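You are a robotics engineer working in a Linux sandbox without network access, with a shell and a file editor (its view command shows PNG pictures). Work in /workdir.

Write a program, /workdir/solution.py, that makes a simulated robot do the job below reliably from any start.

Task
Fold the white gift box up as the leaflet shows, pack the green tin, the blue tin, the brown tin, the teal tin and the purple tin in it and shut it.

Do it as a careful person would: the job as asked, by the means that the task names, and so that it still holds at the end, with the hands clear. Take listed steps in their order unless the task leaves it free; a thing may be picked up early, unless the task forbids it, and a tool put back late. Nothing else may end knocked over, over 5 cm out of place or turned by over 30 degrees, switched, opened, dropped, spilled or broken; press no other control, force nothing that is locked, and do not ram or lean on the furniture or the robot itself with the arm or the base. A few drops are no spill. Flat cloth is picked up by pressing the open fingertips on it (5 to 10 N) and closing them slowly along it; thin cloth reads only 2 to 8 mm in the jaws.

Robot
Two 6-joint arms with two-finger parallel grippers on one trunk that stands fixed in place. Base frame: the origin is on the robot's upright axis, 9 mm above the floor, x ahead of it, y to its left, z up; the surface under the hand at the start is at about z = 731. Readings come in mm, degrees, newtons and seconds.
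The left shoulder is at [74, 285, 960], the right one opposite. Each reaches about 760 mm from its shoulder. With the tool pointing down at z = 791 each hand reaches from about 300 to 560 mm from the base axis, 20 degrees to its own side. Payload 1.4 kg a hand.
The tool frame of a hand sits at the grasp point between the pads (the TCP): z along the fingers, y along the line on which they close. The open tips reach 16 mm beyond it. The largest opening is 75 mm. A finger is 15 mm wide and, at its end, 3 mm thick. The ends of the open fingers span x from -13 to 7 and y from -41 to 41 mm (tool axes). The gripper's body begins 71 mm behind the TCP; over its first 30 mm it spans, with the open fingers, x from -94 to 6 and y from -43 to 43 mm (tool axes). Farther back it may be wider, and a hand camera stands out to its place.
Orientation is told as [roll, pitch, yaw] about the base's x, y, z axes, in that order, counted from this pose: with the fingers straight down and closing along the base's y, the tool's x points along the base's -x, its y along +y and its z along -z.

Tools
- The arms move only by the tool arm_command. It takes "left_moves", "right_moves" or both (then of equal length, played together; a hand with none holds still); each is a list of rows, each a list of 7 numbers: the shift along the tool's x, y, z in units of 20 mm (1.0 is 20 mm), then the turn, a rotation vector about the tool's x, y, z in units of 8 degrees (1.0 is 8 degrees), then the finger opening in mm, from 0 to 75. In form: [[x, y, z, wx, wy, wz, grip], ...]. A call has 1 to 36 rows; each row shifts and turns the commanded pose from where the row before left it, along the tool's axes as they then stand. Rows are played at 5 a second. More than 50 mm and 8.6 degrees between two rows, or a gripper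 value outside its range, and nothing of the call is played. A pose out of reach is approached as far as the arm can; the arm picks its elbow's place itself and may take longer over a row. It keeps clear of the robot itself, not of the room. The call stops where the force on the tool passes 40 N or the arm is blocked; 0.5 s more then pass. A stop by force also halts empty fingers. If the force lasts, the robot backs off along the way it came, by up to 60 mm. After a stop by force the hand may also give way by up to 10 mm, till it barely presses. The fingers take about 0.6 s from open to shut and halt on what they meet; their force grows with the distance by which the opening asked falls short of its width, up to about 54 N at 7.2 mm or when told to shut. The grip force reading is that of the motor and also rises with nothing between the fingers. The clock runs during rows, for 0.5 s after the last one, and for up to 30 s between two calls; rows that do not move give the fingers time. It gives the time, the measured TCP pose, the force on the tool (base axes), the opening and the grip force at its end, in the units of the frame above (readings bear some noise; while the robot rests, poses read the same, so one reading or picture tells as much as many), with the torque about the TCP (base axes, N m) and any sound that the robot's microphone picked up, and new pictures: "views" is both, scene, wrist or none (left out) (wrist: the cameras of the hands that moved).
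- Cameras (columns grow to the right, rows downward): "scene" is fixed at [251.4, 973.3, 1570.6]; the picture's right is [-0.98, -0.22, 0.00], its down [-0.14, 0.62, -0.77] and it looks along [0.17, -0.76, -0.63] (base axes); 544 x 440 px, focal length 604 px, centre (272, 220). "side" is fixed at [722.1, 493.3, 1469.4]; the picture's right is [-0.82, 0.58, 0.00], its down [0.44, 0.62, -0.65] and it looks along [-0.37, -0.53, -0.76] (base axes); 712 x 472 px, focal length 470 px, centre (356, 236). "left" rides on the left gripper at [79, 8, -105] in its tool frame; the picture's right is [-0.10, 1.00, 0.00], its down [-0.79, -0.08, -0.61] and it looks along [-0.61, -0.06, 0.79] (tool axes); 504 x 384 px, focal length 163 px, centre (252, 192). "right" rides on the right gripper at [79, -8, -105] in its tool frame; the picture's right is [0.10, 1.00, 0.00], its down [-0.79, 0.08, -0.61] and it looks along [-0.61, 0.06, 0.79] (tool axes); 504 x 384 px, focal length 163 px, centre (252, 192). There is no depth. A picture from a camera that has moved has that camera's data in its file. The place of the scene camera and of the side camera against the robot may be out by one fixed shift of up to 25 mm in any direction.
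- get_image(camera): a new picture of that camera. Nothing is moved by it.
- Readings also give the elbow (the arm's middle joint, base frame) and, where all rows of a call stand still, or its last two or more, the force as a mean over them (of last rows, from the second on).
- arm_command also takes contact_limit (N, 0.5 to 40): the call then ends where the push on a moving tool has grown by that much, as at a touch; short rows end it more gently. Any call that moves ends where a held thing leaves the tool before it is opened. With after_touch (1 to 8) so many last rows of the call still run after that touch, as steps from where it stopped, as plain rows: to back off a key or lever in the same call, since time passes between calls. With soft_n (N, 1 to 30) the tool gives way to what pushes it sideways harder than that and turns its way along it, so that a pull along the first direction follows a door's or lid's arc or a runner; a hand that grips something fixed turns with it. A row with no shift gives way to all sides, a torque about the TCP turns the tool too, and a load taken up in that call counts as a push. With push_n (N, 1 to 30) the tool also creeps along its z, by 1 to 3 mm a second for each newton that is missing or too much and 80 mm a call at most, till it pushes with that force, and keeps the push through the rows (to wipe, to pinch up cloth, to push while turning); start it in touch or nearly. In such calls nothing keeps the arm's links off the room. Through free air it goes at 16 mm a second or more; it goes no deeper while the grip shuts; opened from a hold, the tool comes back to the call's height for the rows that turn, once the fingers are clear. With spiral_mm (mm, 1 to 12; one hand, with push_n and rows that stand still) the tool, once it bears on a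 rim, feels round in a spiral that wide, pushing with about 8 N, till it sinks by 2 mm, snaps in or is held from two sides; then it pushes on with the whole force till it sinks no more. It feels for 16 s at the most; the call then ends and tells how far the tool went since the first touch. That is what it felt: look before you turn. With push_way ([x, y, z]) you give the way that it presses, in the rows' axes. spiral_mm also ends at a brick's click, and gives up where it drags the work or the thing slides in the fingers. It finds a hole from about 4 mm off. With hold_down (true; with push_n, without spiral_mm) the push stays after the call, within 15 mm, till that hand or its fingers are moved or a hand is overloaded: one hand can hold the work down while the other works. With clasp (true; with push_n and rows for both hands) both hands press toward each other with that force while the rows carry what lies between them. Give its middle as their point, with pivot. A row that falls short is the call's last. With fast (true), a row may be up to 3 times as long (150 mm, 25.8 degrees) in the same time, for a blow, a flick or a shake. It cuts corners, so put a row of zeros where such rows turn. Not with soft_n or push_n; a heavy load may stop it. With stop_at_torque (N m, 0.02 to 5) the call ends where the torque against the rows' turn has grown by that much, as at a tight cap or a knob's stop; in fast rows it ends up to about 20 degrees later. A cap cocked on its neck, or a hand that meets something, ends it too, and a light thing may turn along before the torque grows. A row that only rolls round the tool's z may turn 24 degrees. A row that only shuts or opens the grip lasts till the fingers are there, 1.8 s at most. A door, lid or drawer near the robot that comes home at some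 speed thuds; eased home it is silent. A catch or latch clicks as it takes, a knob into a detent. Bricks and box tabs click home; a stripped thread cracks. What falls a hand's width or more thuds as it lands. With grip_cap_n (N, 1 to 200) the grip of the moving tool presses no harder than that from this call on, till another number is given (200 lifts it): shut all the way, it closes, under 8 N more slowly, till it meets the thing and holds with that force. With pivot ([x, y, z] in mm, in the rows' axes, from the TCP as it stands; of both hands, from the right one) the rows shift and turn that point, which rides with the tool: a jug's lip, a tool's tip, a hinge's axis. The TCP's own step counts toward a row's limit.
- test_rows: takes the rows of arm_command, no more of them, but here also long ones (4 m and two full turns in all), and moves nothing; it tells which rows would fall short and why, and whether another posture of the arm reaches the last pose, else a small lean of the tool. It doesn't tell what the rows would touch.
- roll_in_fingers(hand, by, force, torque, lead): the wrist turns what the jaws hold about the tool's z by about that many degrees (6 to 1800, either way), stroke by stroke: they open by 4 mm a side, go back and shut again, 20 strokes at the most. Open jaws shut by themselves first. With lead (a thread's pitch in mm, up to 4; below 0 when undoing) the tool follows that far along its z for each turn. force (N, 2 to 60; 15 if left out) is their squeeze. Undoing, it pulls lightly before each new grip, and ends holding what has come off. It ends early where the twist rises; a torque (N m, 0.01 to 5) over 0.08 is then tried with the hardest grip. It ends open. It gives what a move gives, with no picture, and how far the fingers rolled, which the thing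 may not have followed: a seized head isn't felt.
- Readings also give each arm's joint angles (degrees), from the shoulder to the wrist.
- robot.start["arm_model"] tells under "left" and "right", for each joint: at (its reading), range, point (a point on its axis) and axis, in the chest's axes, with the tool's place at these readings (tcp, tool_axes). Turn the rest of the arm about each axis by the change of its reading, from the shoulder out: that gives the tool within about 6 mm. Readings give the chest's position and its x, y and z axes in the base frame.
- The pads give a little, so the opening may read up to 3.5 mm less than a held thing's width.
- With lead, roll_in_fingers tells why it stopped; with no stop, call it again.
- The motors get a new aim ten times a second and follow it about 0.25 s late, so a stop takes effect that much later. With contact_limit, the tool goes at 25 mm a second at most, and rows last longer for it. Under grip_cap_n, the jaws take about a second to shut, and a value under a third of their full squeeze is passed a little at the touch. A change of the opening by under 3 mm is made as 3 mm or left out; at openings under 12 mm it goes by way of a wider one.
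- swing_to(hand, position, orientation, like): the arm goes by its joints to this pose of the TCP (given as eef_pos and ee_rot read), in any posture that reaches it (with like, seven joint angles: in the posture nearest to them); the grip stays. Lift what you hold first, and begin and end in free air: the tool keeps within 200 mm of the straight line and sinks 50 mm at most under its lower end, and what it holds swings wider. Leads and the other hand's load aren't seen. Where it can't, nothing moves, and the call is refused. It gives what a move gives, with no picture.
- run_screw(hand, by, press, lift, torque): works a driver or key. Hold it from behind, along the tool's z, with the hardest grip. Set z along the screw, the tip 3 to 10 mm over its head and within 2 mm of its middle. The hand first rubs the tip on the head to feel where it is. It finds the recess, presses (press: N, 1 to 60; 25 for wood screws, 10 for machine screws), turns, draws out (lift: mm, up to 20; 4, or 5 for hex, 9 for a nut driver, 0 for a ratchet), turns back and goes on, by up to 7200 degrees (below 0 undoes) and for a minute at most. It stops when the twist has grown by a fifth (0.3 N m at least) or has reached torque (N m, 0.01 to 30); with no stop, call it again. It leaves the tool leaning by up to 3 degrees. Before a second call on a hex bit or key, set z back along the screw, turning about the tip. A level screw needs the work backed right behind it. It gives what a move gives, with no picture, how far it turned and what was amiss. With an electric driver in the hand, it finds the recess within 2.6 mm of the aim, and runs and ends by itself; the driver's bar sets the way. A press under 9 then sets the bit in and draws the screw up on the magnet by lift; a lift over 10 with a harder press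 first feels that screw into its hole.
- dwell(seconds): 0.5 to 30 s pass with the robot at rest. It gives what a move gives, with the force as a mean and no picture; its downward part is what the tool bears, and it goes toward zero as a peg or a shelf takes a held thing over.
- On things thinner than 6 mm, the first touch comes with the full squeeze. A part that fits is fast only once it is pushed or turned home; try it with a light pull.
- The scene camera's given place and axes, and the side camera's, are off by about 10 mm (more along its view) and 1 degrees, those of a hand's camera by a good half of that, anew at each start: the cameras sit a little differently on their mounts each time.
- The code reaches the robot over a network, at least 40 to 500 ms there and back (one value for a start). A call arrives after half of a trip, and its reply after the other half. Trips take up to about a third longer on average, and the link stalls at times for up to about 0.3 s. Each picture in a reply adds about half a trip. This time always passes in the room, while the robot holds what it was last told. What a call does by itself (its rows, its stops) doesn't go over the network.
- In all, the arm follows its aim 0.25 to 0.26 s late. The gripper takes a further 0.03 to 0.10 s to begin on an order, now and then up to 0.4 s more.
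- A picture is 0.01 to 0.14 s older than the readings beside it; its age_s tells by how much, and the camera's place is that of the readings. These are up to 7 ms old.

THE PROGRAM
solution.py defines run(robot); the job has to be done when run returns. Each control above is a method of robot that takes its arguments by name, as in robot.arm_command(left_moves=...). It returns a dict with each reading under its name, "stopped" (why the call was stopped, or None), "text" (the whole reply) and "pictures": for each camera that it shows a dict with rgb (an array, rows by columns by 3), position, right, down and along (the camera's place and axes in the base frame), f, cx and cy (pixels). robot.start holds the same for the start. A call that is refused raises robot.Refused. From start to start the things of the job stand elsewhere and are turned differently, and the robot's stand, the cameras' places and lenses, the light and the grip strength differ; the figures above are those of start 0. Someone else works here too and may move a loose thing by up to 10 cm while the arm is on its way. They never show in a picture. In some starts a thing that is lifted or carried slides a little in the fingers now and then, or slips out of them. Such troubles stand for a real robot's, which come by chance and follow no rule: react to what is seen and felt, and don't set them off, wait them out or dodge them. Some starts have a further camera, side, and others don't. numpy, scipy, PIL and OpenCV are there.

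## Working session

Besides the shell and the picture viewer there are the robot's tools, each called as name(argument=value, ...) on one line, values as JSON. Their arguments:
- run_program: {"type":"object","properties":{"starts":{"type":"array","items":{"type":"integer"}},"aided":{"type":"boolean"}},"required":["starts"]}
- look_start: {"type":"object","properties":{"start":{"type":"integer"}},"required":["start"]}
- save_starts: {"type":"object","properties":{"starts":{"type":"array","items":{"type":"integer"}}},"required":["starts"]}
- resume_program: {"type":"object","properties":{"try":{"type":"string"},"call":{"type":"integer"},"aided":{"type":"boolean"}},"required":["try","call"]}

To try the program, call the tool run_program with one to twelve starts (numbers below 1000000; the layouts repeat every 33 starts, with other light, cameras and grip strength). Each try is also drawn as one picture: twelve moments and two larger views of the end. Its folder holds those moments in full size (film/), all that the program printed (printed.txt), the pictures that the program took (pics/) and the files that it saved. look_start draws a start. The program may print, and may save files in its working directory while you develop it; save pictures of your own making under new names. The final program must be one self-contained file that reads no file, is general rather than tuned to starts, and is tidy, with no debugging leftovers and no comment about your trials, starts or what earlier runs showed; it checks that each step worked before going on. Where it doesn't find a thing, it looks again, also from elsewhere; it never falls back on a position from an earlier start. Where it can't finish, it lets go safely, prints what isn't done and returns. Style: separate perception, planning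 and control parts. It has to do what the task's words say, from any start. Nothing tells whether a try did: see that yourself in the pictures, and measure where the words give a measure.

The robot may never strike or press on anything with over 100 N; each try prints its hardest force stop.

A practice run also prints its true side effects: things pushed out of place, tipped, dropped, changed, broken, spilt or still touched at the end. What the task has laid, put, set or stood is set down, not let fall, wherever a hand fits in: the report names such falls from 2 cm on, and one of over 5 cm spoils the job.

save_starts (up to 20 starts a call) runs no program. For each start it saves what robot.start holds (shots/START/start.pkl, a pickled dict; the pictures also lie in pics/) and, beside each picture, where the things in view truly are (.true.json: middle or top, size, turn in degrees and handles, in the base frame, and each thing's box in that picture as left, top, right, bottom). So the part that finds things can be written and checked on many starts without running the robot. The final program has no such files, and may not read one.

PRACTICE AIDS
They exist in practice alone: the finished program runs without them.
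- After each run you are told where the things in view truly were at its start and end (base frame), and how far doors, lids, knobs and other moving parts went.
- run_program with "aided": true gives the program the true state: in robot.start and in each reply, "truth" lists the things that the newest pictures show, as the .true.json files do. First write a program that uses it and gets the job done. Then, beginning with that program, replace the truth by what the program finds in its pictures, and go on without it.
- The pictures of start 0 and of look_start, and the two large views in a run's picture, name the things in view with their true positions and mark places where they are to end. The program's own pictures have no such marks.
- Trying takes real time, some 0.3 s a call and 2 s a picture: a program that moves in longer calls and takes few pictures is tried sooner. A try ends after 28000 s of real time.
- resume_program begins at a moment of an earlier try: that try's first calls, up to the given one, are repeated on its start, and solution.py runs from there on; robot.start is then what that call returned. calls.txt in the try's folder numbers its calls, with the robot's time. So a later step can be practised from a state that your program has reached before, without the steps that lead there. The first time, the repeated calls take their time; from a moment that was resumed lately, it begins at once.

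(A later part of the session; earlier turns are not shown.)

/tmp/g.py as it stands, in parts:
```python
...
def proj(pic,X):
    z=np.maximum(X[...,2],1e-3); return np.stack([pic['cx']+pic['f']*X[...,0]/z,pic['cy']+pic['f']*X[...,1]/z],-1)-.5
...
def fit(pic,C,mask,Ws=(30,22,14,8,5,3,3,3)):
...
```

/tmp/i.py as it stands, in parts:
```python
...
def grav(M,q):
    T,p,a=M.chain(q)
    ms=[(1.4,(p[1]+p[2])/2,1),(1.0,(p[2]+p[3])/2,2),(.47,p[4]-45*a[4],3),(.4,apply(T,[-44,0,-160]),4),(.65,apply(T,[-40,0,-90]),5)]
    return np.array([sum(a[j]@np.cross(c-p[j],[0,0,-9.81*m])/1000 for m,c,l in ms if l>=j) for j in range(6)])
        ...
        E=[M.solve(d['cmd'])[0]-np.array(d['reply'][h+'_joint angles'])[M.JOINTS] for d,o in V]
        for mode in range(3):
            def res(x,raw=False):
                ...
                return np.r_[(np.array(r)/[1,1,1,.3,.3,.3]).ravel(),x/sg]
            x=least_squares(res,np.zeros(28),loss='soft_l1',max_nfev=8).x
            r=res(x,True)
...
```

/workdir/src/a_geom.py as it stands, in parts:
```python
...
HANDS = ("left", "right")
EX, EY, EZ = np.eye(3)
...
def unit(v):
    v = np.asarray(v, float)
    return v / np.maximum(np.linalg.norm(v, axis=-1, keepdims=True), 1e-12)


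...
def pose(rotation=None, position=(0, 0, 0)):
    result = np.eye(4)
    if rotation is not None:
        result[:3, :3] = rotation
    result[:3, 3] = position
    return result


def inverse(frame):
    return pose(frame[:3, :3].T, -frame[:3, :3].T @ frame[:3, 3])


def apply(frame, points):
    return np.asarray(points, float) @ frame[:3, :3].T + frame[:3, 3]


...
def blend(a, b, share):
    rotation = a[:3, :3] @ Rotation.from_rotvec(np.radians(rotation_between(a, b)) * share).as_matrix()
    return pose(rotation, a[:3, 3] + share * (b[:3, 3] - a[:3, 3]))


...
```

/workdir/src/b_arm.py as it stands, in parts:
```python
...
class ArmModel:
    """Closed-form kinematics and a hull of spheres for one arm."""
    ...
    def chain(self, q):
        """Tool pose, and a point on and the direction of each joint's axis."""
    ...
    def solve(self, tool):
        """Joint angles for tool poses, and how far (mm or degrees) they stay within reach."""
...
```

View /workdir/v/m.png

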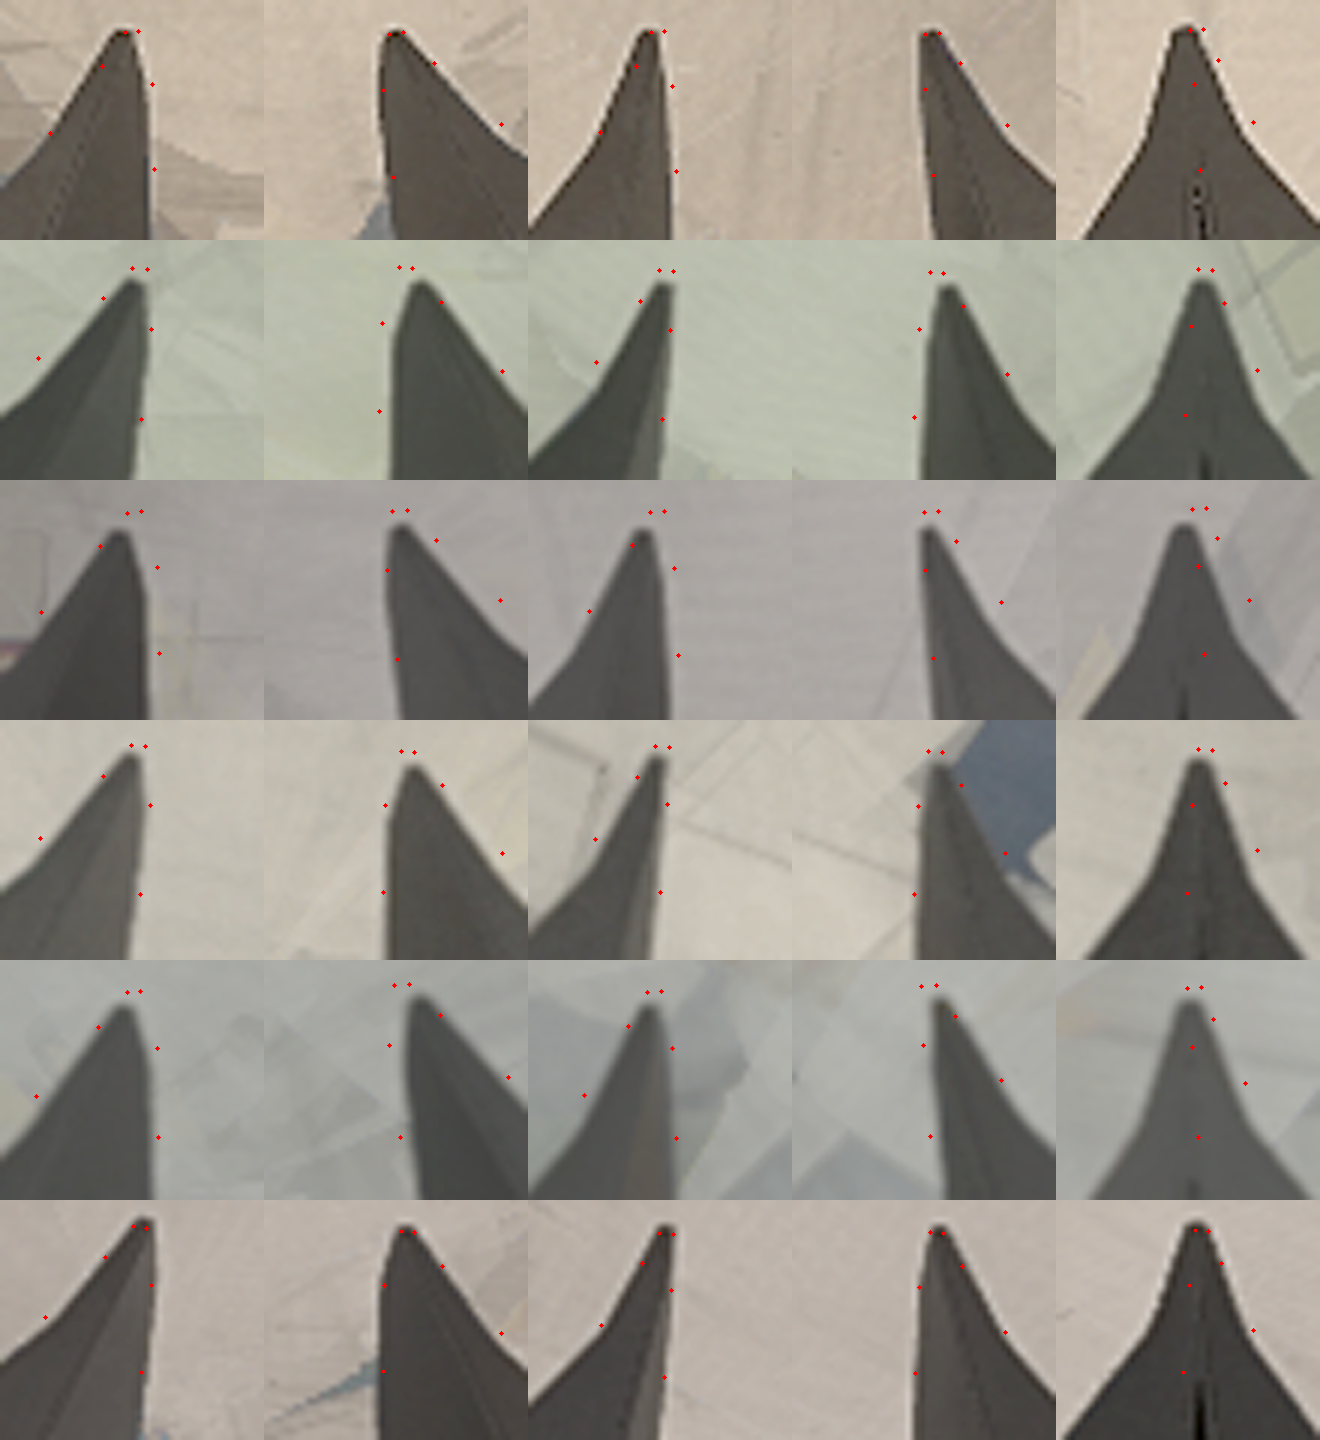

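```bash
cd /workdir; cat > /tmp/k.py <<'E'
exec(open('/tmp/g.py').read().split("if __name__")[0])
from scipy.optimize import least_squares
def tw(x): return pose(Rotation.from_rotvec(np.radians(x[3:])).as_matrix(),x[:3])
cams=[]
for s in range(32):
    st=pickle.load(open(f'/workdir/shots/{s}/start.pkl','rb'))
    D=pickle.load(open(f'/workdir/data/cal{s}.pkl','rb')) if s in(0,5,13) else None
    for h in HANDS:
        M=ArmModel(h,st);ims=[(75,st['pictures'][h]['rgb'].mean(2).astype('f'))]
        if D: ims=[(g,np.percentile([d['reply']['pictures'][h]['rgb'].mean(2) for d in D['data'] if d['hand']==h and abs(d['reply'][h+'_finger_gap']-g)<2],70,axis=0).astype('f')) for g in(75,30,0)]*3
        cams.append((s,h,M.camera,ims))
pic=st['pictures']['left']
def outline(p):
    x=lambda z:p[0]+p[1]*(16-z)/74
    return np.array([(x(-57),p[2],-57),(x(p[3]),p[4],p[3]),(x(p[5]),p[6],p[5]),(x(16),p[7],16+p[11]),(x(16),0,16+p[11]),(p[8],0,16+p[11]),(p[9],0,4),(p[10],0,-30)])
def samples(p,g):
    O=outline(p);P=[];T=[]
    for i,k in enumerate([5,12,12,2,0,6,8]):
        for t in (np.arange(k)+.5)/max(k,1):
            if i==3: t=.5
            P.append(O[i]+t*(O[i+1]-O[i]));T.append(unit(O[i+1]-O[i]))
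    P=np.array(P)+(0,g/2,0);T=np.array(T)
    return np.vstack([P,P*(1,-1,1)]),np.vstack([T,-T*(1,-1,1)])
p=np.array([4.5,5,23,-45,19,-12,6.5,1.7,-6,-14,-42,0.]);X=np.zeros((len(cams),6));p0=p.copy()
for W in (12,8,5,4,3,3,3):
    obs=[]
    for c,(s,h,C,ims) in enumerate(cams):
        Ci=inverse(C@tw(X[c]));o=[]
        for g,I in ims:
            P_,T=samples(p,g);uv=proj(pic,apply(Ci,P_));t=unit(proj(pic,apply(Ci,P_+.1*T))-uv);n=np.c_[-t[:,1],t[:,0]]
            ss=np.arange(-W-2,W+3);S=(uv[:,None]+ss[None,:,None]*n[:,None]).astype('f')
            pr=cv2.remap(cv2.GaussianBlur(I,(0,0),.6),S[...,0],S[...,1],cv2.INTER_LINEAR)
            gg=pr[:,2:]-pr[:,:-2];k=np.argmax(gg[:,1:-1]*np.exp(-.5*(ss[2:-2]/W)**2),1)+1;i=np.arange(len(k))
            a,b,cc=gg[i,k-1],gg[i,k],gg[i,k+1];r=ss[k+1]+np.clip(.5*(a-cc)/(a-2*b+cc-1e-6),-1,1)
            o.append((g,uv+r[:,None]*n,n,(b>12)/(1+(r/(W/3))**2)))
        obs.append(o)
    def res(c,p,x):
        Ci=inverse(cams[c][2]@tw(x))
        return np.concatenate([((proj(pic,apply(Ci,samples(p,g)[0]))-u)*n).sum(1)*w/.5 for g,u,n,w in obs[c]]+[x/[3,3,3,.45,.45,.45]])
    Hs=np.eye(12)*.05;Hs[11,11]=1;gs=Hs@(p-p0);keep=[]
    for c in range(len(cams)):
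        r=res(c,p,X[c]);A=np.array([res(c,p+.01*e,X[c])-r for e in np.eye(12)]).T*100;B=np.array([res(c,p,X[c]+.01*e)-r for e in np.eye(6)]).T*100
        Bi=np.linalg.pinv(B);A2=A-B@Bi@A;Hs+=A2.T@A2;gs+=A2.T@(r-B@Bi@r);keep.append((r,A,Bi))
    dp=-np.linalg.solve(Hs,gs)*(W<10);p=p+dp
    for c,(r,A,Bi) in enumerate(keep): X[c]-=Bi@(r+A@dp)
    print(W,p,np.sqrt(np.mean([np.mean(k[0][:-6]**2) for k in keep]))*.5)
print(outline(p));print(X.mean(0),X.std(0))
for c,k in enumerate(cams):
    if k[0] in(0,5,13): print(k[:2],X[c])
E
python3 /tmp/k.py
```

```text
12 [  4.5   5.   23.  -45.   19.  -12.    6.5   1.7  -6.  -14.  -42.    0. ] 1.4445508565332423
8 [  5.81   1.67  23.99 -48.5   21.38 -11.74   6.5    1.79  -6.8  -17.42 -39.72  -1.17] 0.7298752530910873
5 [  5.97   1.15  23.91 -48.21  21.57 -11.4    6.5    1.79  -7.33 -17.84 -39.68  -0.86] 0.38499311325145497
4 [  6.11   1.    23.66 -48.5   21.56 -11.64   6.46   1.78  -7.46 -17.72 -39.56  -1.08] 0.2960268121447146
3 [  6.23   0.87  23.57 -48.77  21.54 -11.81   6.42   1.77  -7.53 -17.7  -39.54  -1.23] 0.22207925558121103
3 [  6.28   0.79  23.49 -49.    21.57 -11.91   6.41   1.76  -7.58 -17.65 -39.5   -1.33] 0.21372711848294904
3 [  6.29   0.78  23.42 -49.19  21.59 -12.     6.41   1.76  -7.6  -17.59 -39.44  -1.4 ] 0.20874883659877233
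[[  7.06  23.42 -57.  ]
 [  6.98  21.59 -49.19]
 [  6.58   6.41 -12.  ]
 [  6.29   1.76  14.6 ]
 [  6.29   0.    14.6 ]
 [ -7.6    0.    14.6 ]
 [-17.59   0.     4.  ]
 [-39.44   0.   -30.  ]]
[-0.06 -0.27  0.46  0.01 -0.01 -0.05] [2.43 2.54 5.89 0.36 0.37 0.41]
(0, 'left') [-7.63  0.9  -3.82  0.35 -0.07 -0.41]
(0, 'right') [-0.5   0.51  6.14 -0.32 -0.13 -0.09]
(5, 'left') [-0.57 -0.51  2.65 -0.28 -0.56  0.01]
(5, 'right') [-0.4  -0.99  1.94 -0.13  0.92 -0.13]
(13, 'left') [-2.75 -1.53  9.37  0.49 -0.2  -0.42]
(13, 'right') [-0.73  2.82 -5.62  0.09 -0.24 -0.14]
```

```bash
cd /workdir; cat > /tmp/l.py <<'E'
exec(open('/tmp/g.py').read().split("if __name__")[0])
def proj(pic,X):
    z=np.maximum(X[...,2],1e-3); x=X[...,:2]/z[...,None]; r2=np.minimum((x**2).sum(-1,keepdims=True),5)
    return np.array([pic['cx'],pic['cy']])+pic['f']*x*(1+pic.get('k',0)*r2)-.5
out=pickle.load(open('/workdir/data/fit.pkl','rb'))
import collections
ER=collections.defaultdict(list)
for s in out:
    D=pickle.load(open(f'/workdir/data/cal{s}.pkl','rb'))
    for h in HANDS:
        K=np.array([162.8,252,192,0.])
        for it in range(5):
            Hs=np.eye(4)*1e-3;gs=0;qs=[];rr=[]
            for j,(d,o) in enumerate(zip(D['data'],out[s])):
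                if d['hand']!=h: continue
                pic=dict(d['reply']['pictures'][h]);pic.update(f=K[0],cx=K[1],cy=K[2],k=K[3])
                C,q,uv,H,(idx,r,b,Xc)=fit(pic,o[0],o[3],(4,3,3));out[s][j]=(C,q,H,o[3]);qs.append(q)
                t=unit(proj(pic,Xc+.1*np.cross(EZ,N[idx])@C[:3,:3])-uv);n=np.c_[t[:,1],-t[:,0]];sc=((proj(pic,Xc+.1*N[idx]@C[:3,:3])-uv)*n).sum(1)*10;n*=np.sign(sc)[:,None]
                x=Xc[:,:2]/Xc[:,2:];A=np.c_[(n*x).sum(1),n,K[0]*(n*x).sum(1)*(x**2).sum(1)]
                Jp=pic['f']/Xc[:,2:]*np.c_[n,-(n*x).sum(1)];B=np.c_[-Jp,-np.cross(Xc,Jp)]
                w=((b>10)/(1+(r/.7)**2))[:,None];A=A*w;B=B*w;rw=r*w[:,0]
                Bi=np.linalg.pinv(B);A2=A-B@Bi@A;Hs+=A2.T@A2;gs=gs+A2.T@rw;rr+=list(r[b>10])
                if it==4:
                    for i,x_,s_,b_ in zip(idx,r,abs(sc),b):
                        if b_>15 and s_>.5: ER[ID[i]].append(x_/s_)
            K+=np.linalg.solve(Hs,gs)*1.3
        print(s,h,K[:3],round(K[3],4),np.mean(qs).round(2),np.median(np.abs(rr)).round(2))
print({k:round(float(np.median(v)),1) for k,v in sorted(ER.items())})
pickle.dump(out,open('/workdir/data/fit.pkl','wb'))
E
python3 /tmp/l.py; sed -i 's/for mode in range(3)/for mode in range(2)/; s/max_nfev=8/max_nfev=25,x_scale="jac"/' /tmp/i.py; python3 /tmp/i.py | grep -v cmd
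```

```text
0 left [164.05 252.79 192.14] 0.0003 0.84 0.14
0 right [162.48 251.62 192.5 ] -0.0017 0.85 0.13
5 left [163.56 252.22 192.17] -0.0007 0.84 0.13
5 right [163.34 252.72 192.08] -0.0005 0.87 0.13
13 left [164.21 252.36 193.12] 0.0008 0.8 0.13
13 right [163.91 252.3  192.4 ] 0.0015 0.8 0.14
{('back ear+', 0): 0.0, ('back ear+', 1): -0.0, ('back ear+', 2): -0.2, ('back ear+', 3): -1.7, ('back ear-', 0): -0.1, ('back ear-', 1): -0.4, ('back ear-', 2): -0.1, ('back ear-', 3): -0.1, ('flap', 0): 0.1, ('flap', 1): 0.0, ('flap', 2): 0.5, ('front ear+', 0): -1.7, ('front ear+', 1): -0.2, ('front ear+', 2): -0.1, ('front ear+', 3): -0.2, ('front ear-', 0): -0.2, ('front ear-', 1): -0.1, ('front ear-', 2): -0.3, ('front ear-', 3): -0.3, ('inner', 0): -0.6, ('inner', 1): 0.1, ('inner', 3): -0.1, ('inner', 5): 0.1, ('inner', 7): -0.1, ('inner', 9): 0.2, ('inner', 10): -0.4, ('s', 0): -0.6, ('s', 1): -0.2, ('side+', 1): 0.1, ('side-', 1): 0.0, ('wing+', 0): -0.2, ('wing+', 1): -0.5, ('wing+', 2): -1.2, ('wing+', 3): -0.1, ('wing+', 4): -0.4, ('wing-', 0): -1.1, ('wing-', 1): -0.1, ('wing-', 2): -1.5, ('wing-', 3): -1.2, ('wing-', 4): -0.3}
0 left 0 rms [1.03 1.5  1.27 0.34 0.53 0.18] off [ 0.01  0.26  0.02 -0.12  0.56  0.31] cam [-7.6  -0.84 -8.81 -0.32 -0.03  0.12]
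0 left 1 rms [1.07 1.43 1.18 0.33 0.44 0.17] off [ 0.01 -0.79  0.27  0.31  0.59  0.31] cam [-7.58 -2.15 -6.88 -0.23 -0.05  0.1 ] k [ 0.07 -0.06  0.59  0.52] bl [-0.  0.  0.  0.  0.]
0 right 0 rms [2.54 2.5  2.37 0.82 0.42 0.31] off [ 2.33 -0.35  1.39 -4.1   4.03  1.  ] cam [ 0.51  3.01  0.44 -0.54 -0.35 -0.22]
0 right 1 rms [2.66 1.98 2.05 0.78 0.37 0.31] off [ 2.31 -1.79  0.87 -4.02  3.98  0.91] cam [ 0.57  1.46  2.1  -0.57 -0.28 -0.25] k [0.09 0.17 0.32 0.12] bl [-0.  0.  0. -0. -0.]
5 left 0 rms [1.5  1.21 1.34 0.43 0.47 0.31] off [ 0.65 -0.26  1.13 -2.25  1.57  1.31] cam [-2.17  1.84 -3.2  -0.43 -0.3  -0.24]
5 left 1 rms [1.29 1.01 1.37 0.37 0.46 0.32] off [ 0.71 -0.63  0.42 -2.4   1.64  1.32] cam [-1.75  1.96 -3.21 -0.45 -0.37 -0.29] k [ 0.03  0.24 -0.01 -0.46] bl [-0.  0. -0.  0. -0.]
5 right 0 rms [1.07 0.82 2.07 0.6  0.46 0.32] off [ 0.3   0.19  0.86 -1.28  0.96  1.  ] cam [ 1.18  0.65 -3.38 -0.29  0.48  0.39]
5 right 1 rms [1.21 0.76 1.81 0.52 0.41 0.31] off [ 0.33 -1.35  0.75 -1.2   1.02  1.09] cam [ 0.95 -0.52 -1.82 -0.31  0.53  0.44] k [0.1  0.05 0.41 1.08] bl [-0.  0.  0.  0.  0.]
13 left 0 rms [1.6  2.35 2.15 0.66 1.05 0.28] off [-1.37  0.44  0.83  1.88 -2.53  1.3 ] cam [-2.59 -0.17  1.69  0.14 -0.26 -0.27]
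13 left 1 rms [0.81 2.12 2.06 0.57 1.01 0.26] off [-1.43 -0.61 -0.41  2.14 -2.28  1.15] cam [-2.85 -1.41  3.32  0.22 -0.42 -0.4 ] k [0.08 0.32 0.39 0.19] bl [-0. -0. -0.  0. -0.]
13 right 0 rms [1.38 1.03 1.48 0.4  0.36 0.27] off [ 0.37 -0.1   1.12 -1.14  1.42  1.63] cam [ -0.64   4.06 -10.61  -0.2   -0.2   -0.06]
13 right 1 rms [1.4  1.03 1.42 0.36 0.34 0.23] off [ 0.39 -1.35  1.78 -1.14  1.42  1.57] cam [-0.65  2.4  -8.75 -0.2  -0.25 -0.07] k [ 0.08 -0.12  0.64  0.81] bl [-0.  0.  0.  0.  0.]
```

```bash
cd /workdir; python3 /tmp/g.py >/dev/null; cat > /tmp/h.py <<'E'
exec(open('/tmp/g.py').read().split("if __name__")[0])
out=pickle.load(open('/workdir/data/fit.pkl','rb'))
K=2
xs,ys=np.meshgrid(np.arange(-142,142,1/K),np.r_[np.arange(365,290,-1/K),np.arange(200,80,-1/K),np.arange(-75,-197,-1/K)])
R=[]
for s in out:
    acc=0;wt=0
    D=pickle.load(open(f'/workdir/data/cal{s}.pkl','rb'))
    for d,(C,q,H,m) in zip(D['data'],out[s]):
            pic=d['reply']['pictures'][d['hand']];I=pic['rgb'].astype('f')@np.float32([.6,.4,0])
            X=np.stack([xs,ys,3+0*xs],-1);Xc=apply(inverse(C),X);uv=proj(pic,Xc).astype('f')
            im=cv2.remap(I,uv[...,0],uv[...,1],cv2.INTER_CUBIC);ok=cv2.remap(1-m,uv[...,0],uv[...,1],cv2.INTER_NEAREST)*(Xc[...,2]>20)
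            w=ok*(C[2,3]/np.linalg.norm(X-C[:3,3],axis=-1))**16*(100/np.maximum(Xc[...,2],20))**4
            sel=(ok>0)&(abs(xs)<80)&(ys<300)&(ys>-170)
            if sel.sum()<100: continue
            acc=acc+w*im/np.median(im[sel]);wt=wt+w
    A=np.clip(acc/wt*210,0,255).astype(np.uint8);I=cv2.cvtColor(A,cv2.COLOR_GRAY2BGR)
    for y in (340,295,190,170,160,120,85,-90,-115,-170,-189):
        r=A[np.argmin(abs(ys[:,0]-y))].astype('f');g=np.gradient(r);a=abs(g)
        k=[i for i in range(2,len(r)-2) if a[i]>12 and a[i]>=a[max(0,i-2):i+3].max()]
        print(s,y,np.array([xs[0,i]+.25*(a[i-1]-a[i+1])/(a[i-1]-2*a[i]+a[i+1]) for i in k]).round(1))
    R.append(I)
cv2.imwrite('/workdir/v/m.png',np.hstack(R))
E
python3 /tmp/h.py | sort -k2,2n -s
```

```text
0 -189 [-67.5 -63.5 -35.   33.   65.5  67.2]
5 -189 [-67.9 -33.3  33.1  67.8]
13 -189 [-67.6 -65.6 -34.8 -32.6  35.   67.1]
0 -170 [-87.8  88.1]
5 -170 [-88.3 -56.5 -25.5  36.   87.7]
13 -170 [-88.1  57.   87.9]
0 -115 [-133.   -95.5  -93.9  -25.   -24.    93.3   94.9  133. ]
5 -115 [-133.7 -111.5 -110.5  -95.6  -94.   -59.    93.3   95.   133.6]
13 -115 [-133.5  -95.7  -94.1   12.    93.6   95.2  133. ]
0 -90 [-135.1 -124.2  -69.4  -32.6  -30.5   32.9   68.9   75.4  105.   134.9]
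5 -90 [-135.   -68.7  -32.4   27.4   31.4   68.4  135.4]
13 -90 [-135.   -69.6  -31.3   32.9   68.9  135. ]
0 85 [-140.4 -135.2   91.   135. ]
5 85 [-135.5  134.9]
13 85 [-136.4  135.3]
0 120 [-139.6 -133.7  -95.   -91.7  -54.5   60.    92.9   95.9  133.5]
5 120 [-133.3  -94.5  -91.4   91.8   91.8   94.5  130.   133.2]
13 120 [-139.9 -137.3 -133.6  -95.3  -92.4   91.7   94.1  133.5]
0 160 [-108.6   23.5   24.5   35.   109.2]
5 160 [-109.   105.2  105.2]
13 160 [-134.8 -127.7 -123.7 -111.3 -108.9  108.2  108.2]
0 170 [-141.1 -115.2   68.   115.9]
5 170 [-115.5  -83.    -0.7   10.   107.5  116. ]
13 170 [-129.2 -123.6 -119.4 -115.4   11.5   67.1  107.   115.4]
0 190 [-140.9 -123.6  -62.9  122.9  124.8]
5 190 [-123.4  -44.   122.8]
13 190 [-123.   123.3]
0 295 [-138.6 -123.8 -123.8  122.7]
5 295 [-123.2   45.   123.7]
13 295 [-126.8 -126.8   26.6  123.4]
0 340 [-137.6  -78.1   77.6]
5 340 [-77.2  11.   77.5 108.5]
13 340 [77.2 77.2]
```

View /workdir/v/m.png

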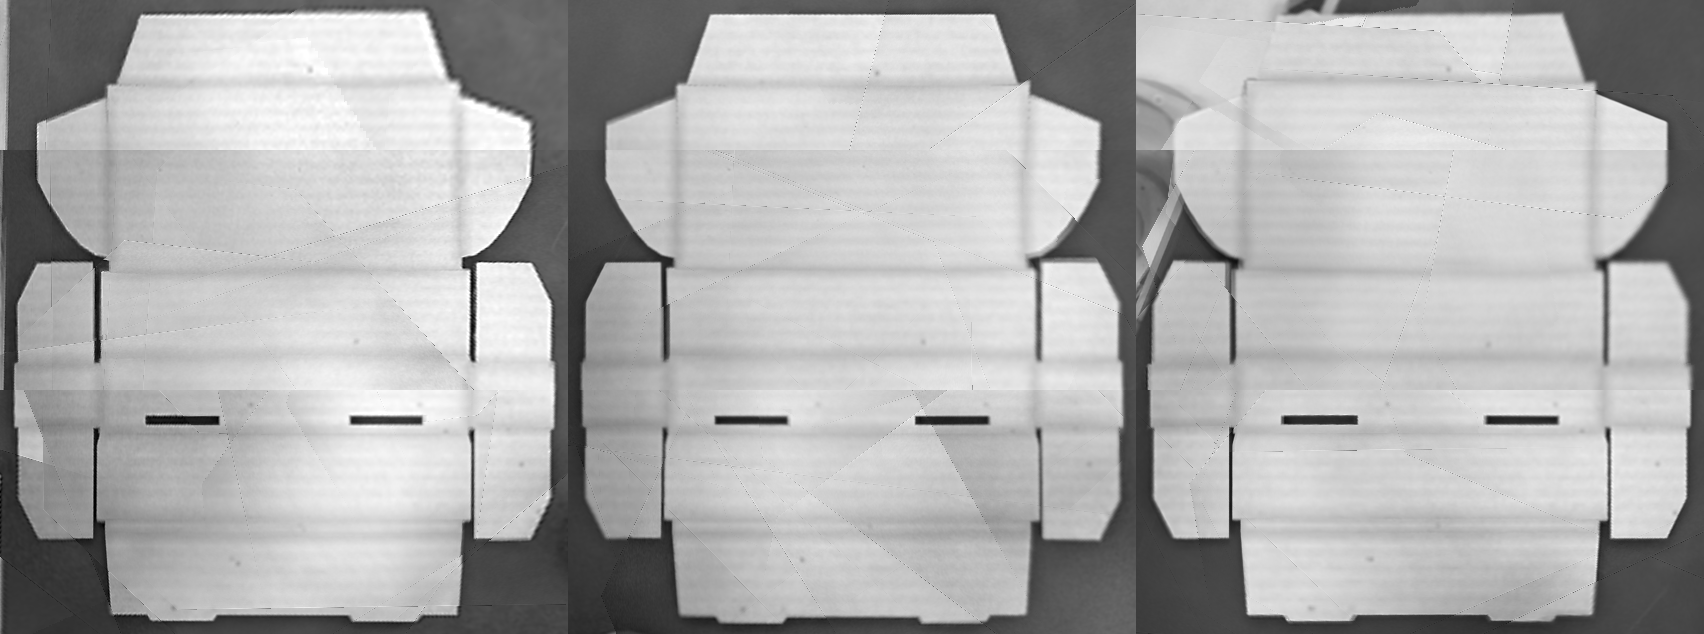

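```bash
cd /workdir; cat > /tmp/m.py <<'E'
exec(open('/tmp/i.py').read().split("for s in out")[0])
for s in (0,5,13):
    D=pickle.load(open(f'/workdir/data/cal{s}.pkl','rb'))
    for h in HANDS:
        if (s,h)==(5,'right'): continue
        M=ArmModel(h,D['start']);V=[d for d in D['data'] if d['hand']==h]
        E=[];S=[];G=[];Tq=[]
        for p,d in zip(V,V[1:]):
            r=d['reply'];q=np.array(r[h+'_joint angles'])[M.JOINTS];qc=M.solve(d['cmd'])[0]
            path=np.array([M.solve(blend(p['cmd'],d['cmd'],t))[0] for t in np.linspace(0,1,30)]);z=np.zeros(6)
            for dq in np.diff(path,axis=0): z=np.clip(z+dq/.5,-1,1)
            T,pt,ax=M.chain(q)
            tau=-(np.cross(ax,(T[:3,3]-pt)/1000)@np.array(r[h+'_mean force'])+ax@np.array(r[h+'_wrist_torque']))
            E.append(qc-q);S.append(z);G.append(grav(M,q));Tq.append(tau)
        E,S,G,Tq=map(np.array,(E,S,G,Tq))
        o=[]
        for j in range(6):
            A=np.c_[S[:,j],np.ones(len(E))];c=np.linalg.lstsq(A,E[:,j],rcond=None)[0]
            o.append([*c,np.std(E[:,j]-A@c),np.polyfit(np.radians(E[:,j]),Tq[:,j],1)[0],np.corrcoef(E[:,j],Tq[:,j])[0,1]])
        o=np.array(o).T;print(s,h,'fr',o[0],'bias',o[1],'res',o[2],'\n     K',o[3],o[4])
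E
python3 /tmp/m.py
```

```text
0 left fr [0.18 0.32 0.26 0.26 0.28 0.25] bias [-0.21  0.16 -0.02 -0.18 -0.02 -0.26] res [0.24 0.36 0.47 0.3  0.23 0.27] 
     K [  4.39 -15.72  27.96 -28.81   2.42   4.79] [ 0.11 -0.5   0.38 -0.42  0.22  0.34]
0 right fr [0.1  0.48 0.47 0.2  0.29 0.26] bias [ 0.07  0.01 -0.25  0.31 -0.08  0.19] res [0.23 0.38 0.46 0.49 0.15 0.32] 
     K [  5.72 -15.2   40.17 -15.47   3.79   3.63] [ 0.16 -0.5   0.69 -0.3   0.34  0.41]
5 left fr [0.15 0.56 0.57 0.35 0.31 0.38] bias [ 0.18 -0.   -0.64  0.48  0.06 -0.03] res [0.34 0.31 0.44 0.32 0.16 0.39] 
     K [  6.77  -9.84  27.25 -19.21  -0.85   1.09] [ 0.24 -0.61  0.66 -0.48 -0.08  0.21]
13 left fr [0.12 0.35 0.34 0.28 0.32 0.17] bias [-0.13  0.23 -0.28  0.15 -0.02 -0.09] res [0.12 0.18 0.29 0.21 0.16 0.14] 
     K [  6.04 -21.86  58.04 -57.14   2.88   8.53] [ 0.09 -0.59  0.74 -0.84  0.29  0.53]
13 right fr [0.13 0.41 0.21 0.3  0.23 0.29] bias [ 0.06  0.07 -0.15  0.17  0.07  0.13] res [0.1  0.22 0.46 0.32 0.12 0.11] 
     K [  2.55 -33.09  50.61 -26.21  -1.43   5.09] [ 0.04 -0.72  0.56 -0.31 -0.1   0.31]
```

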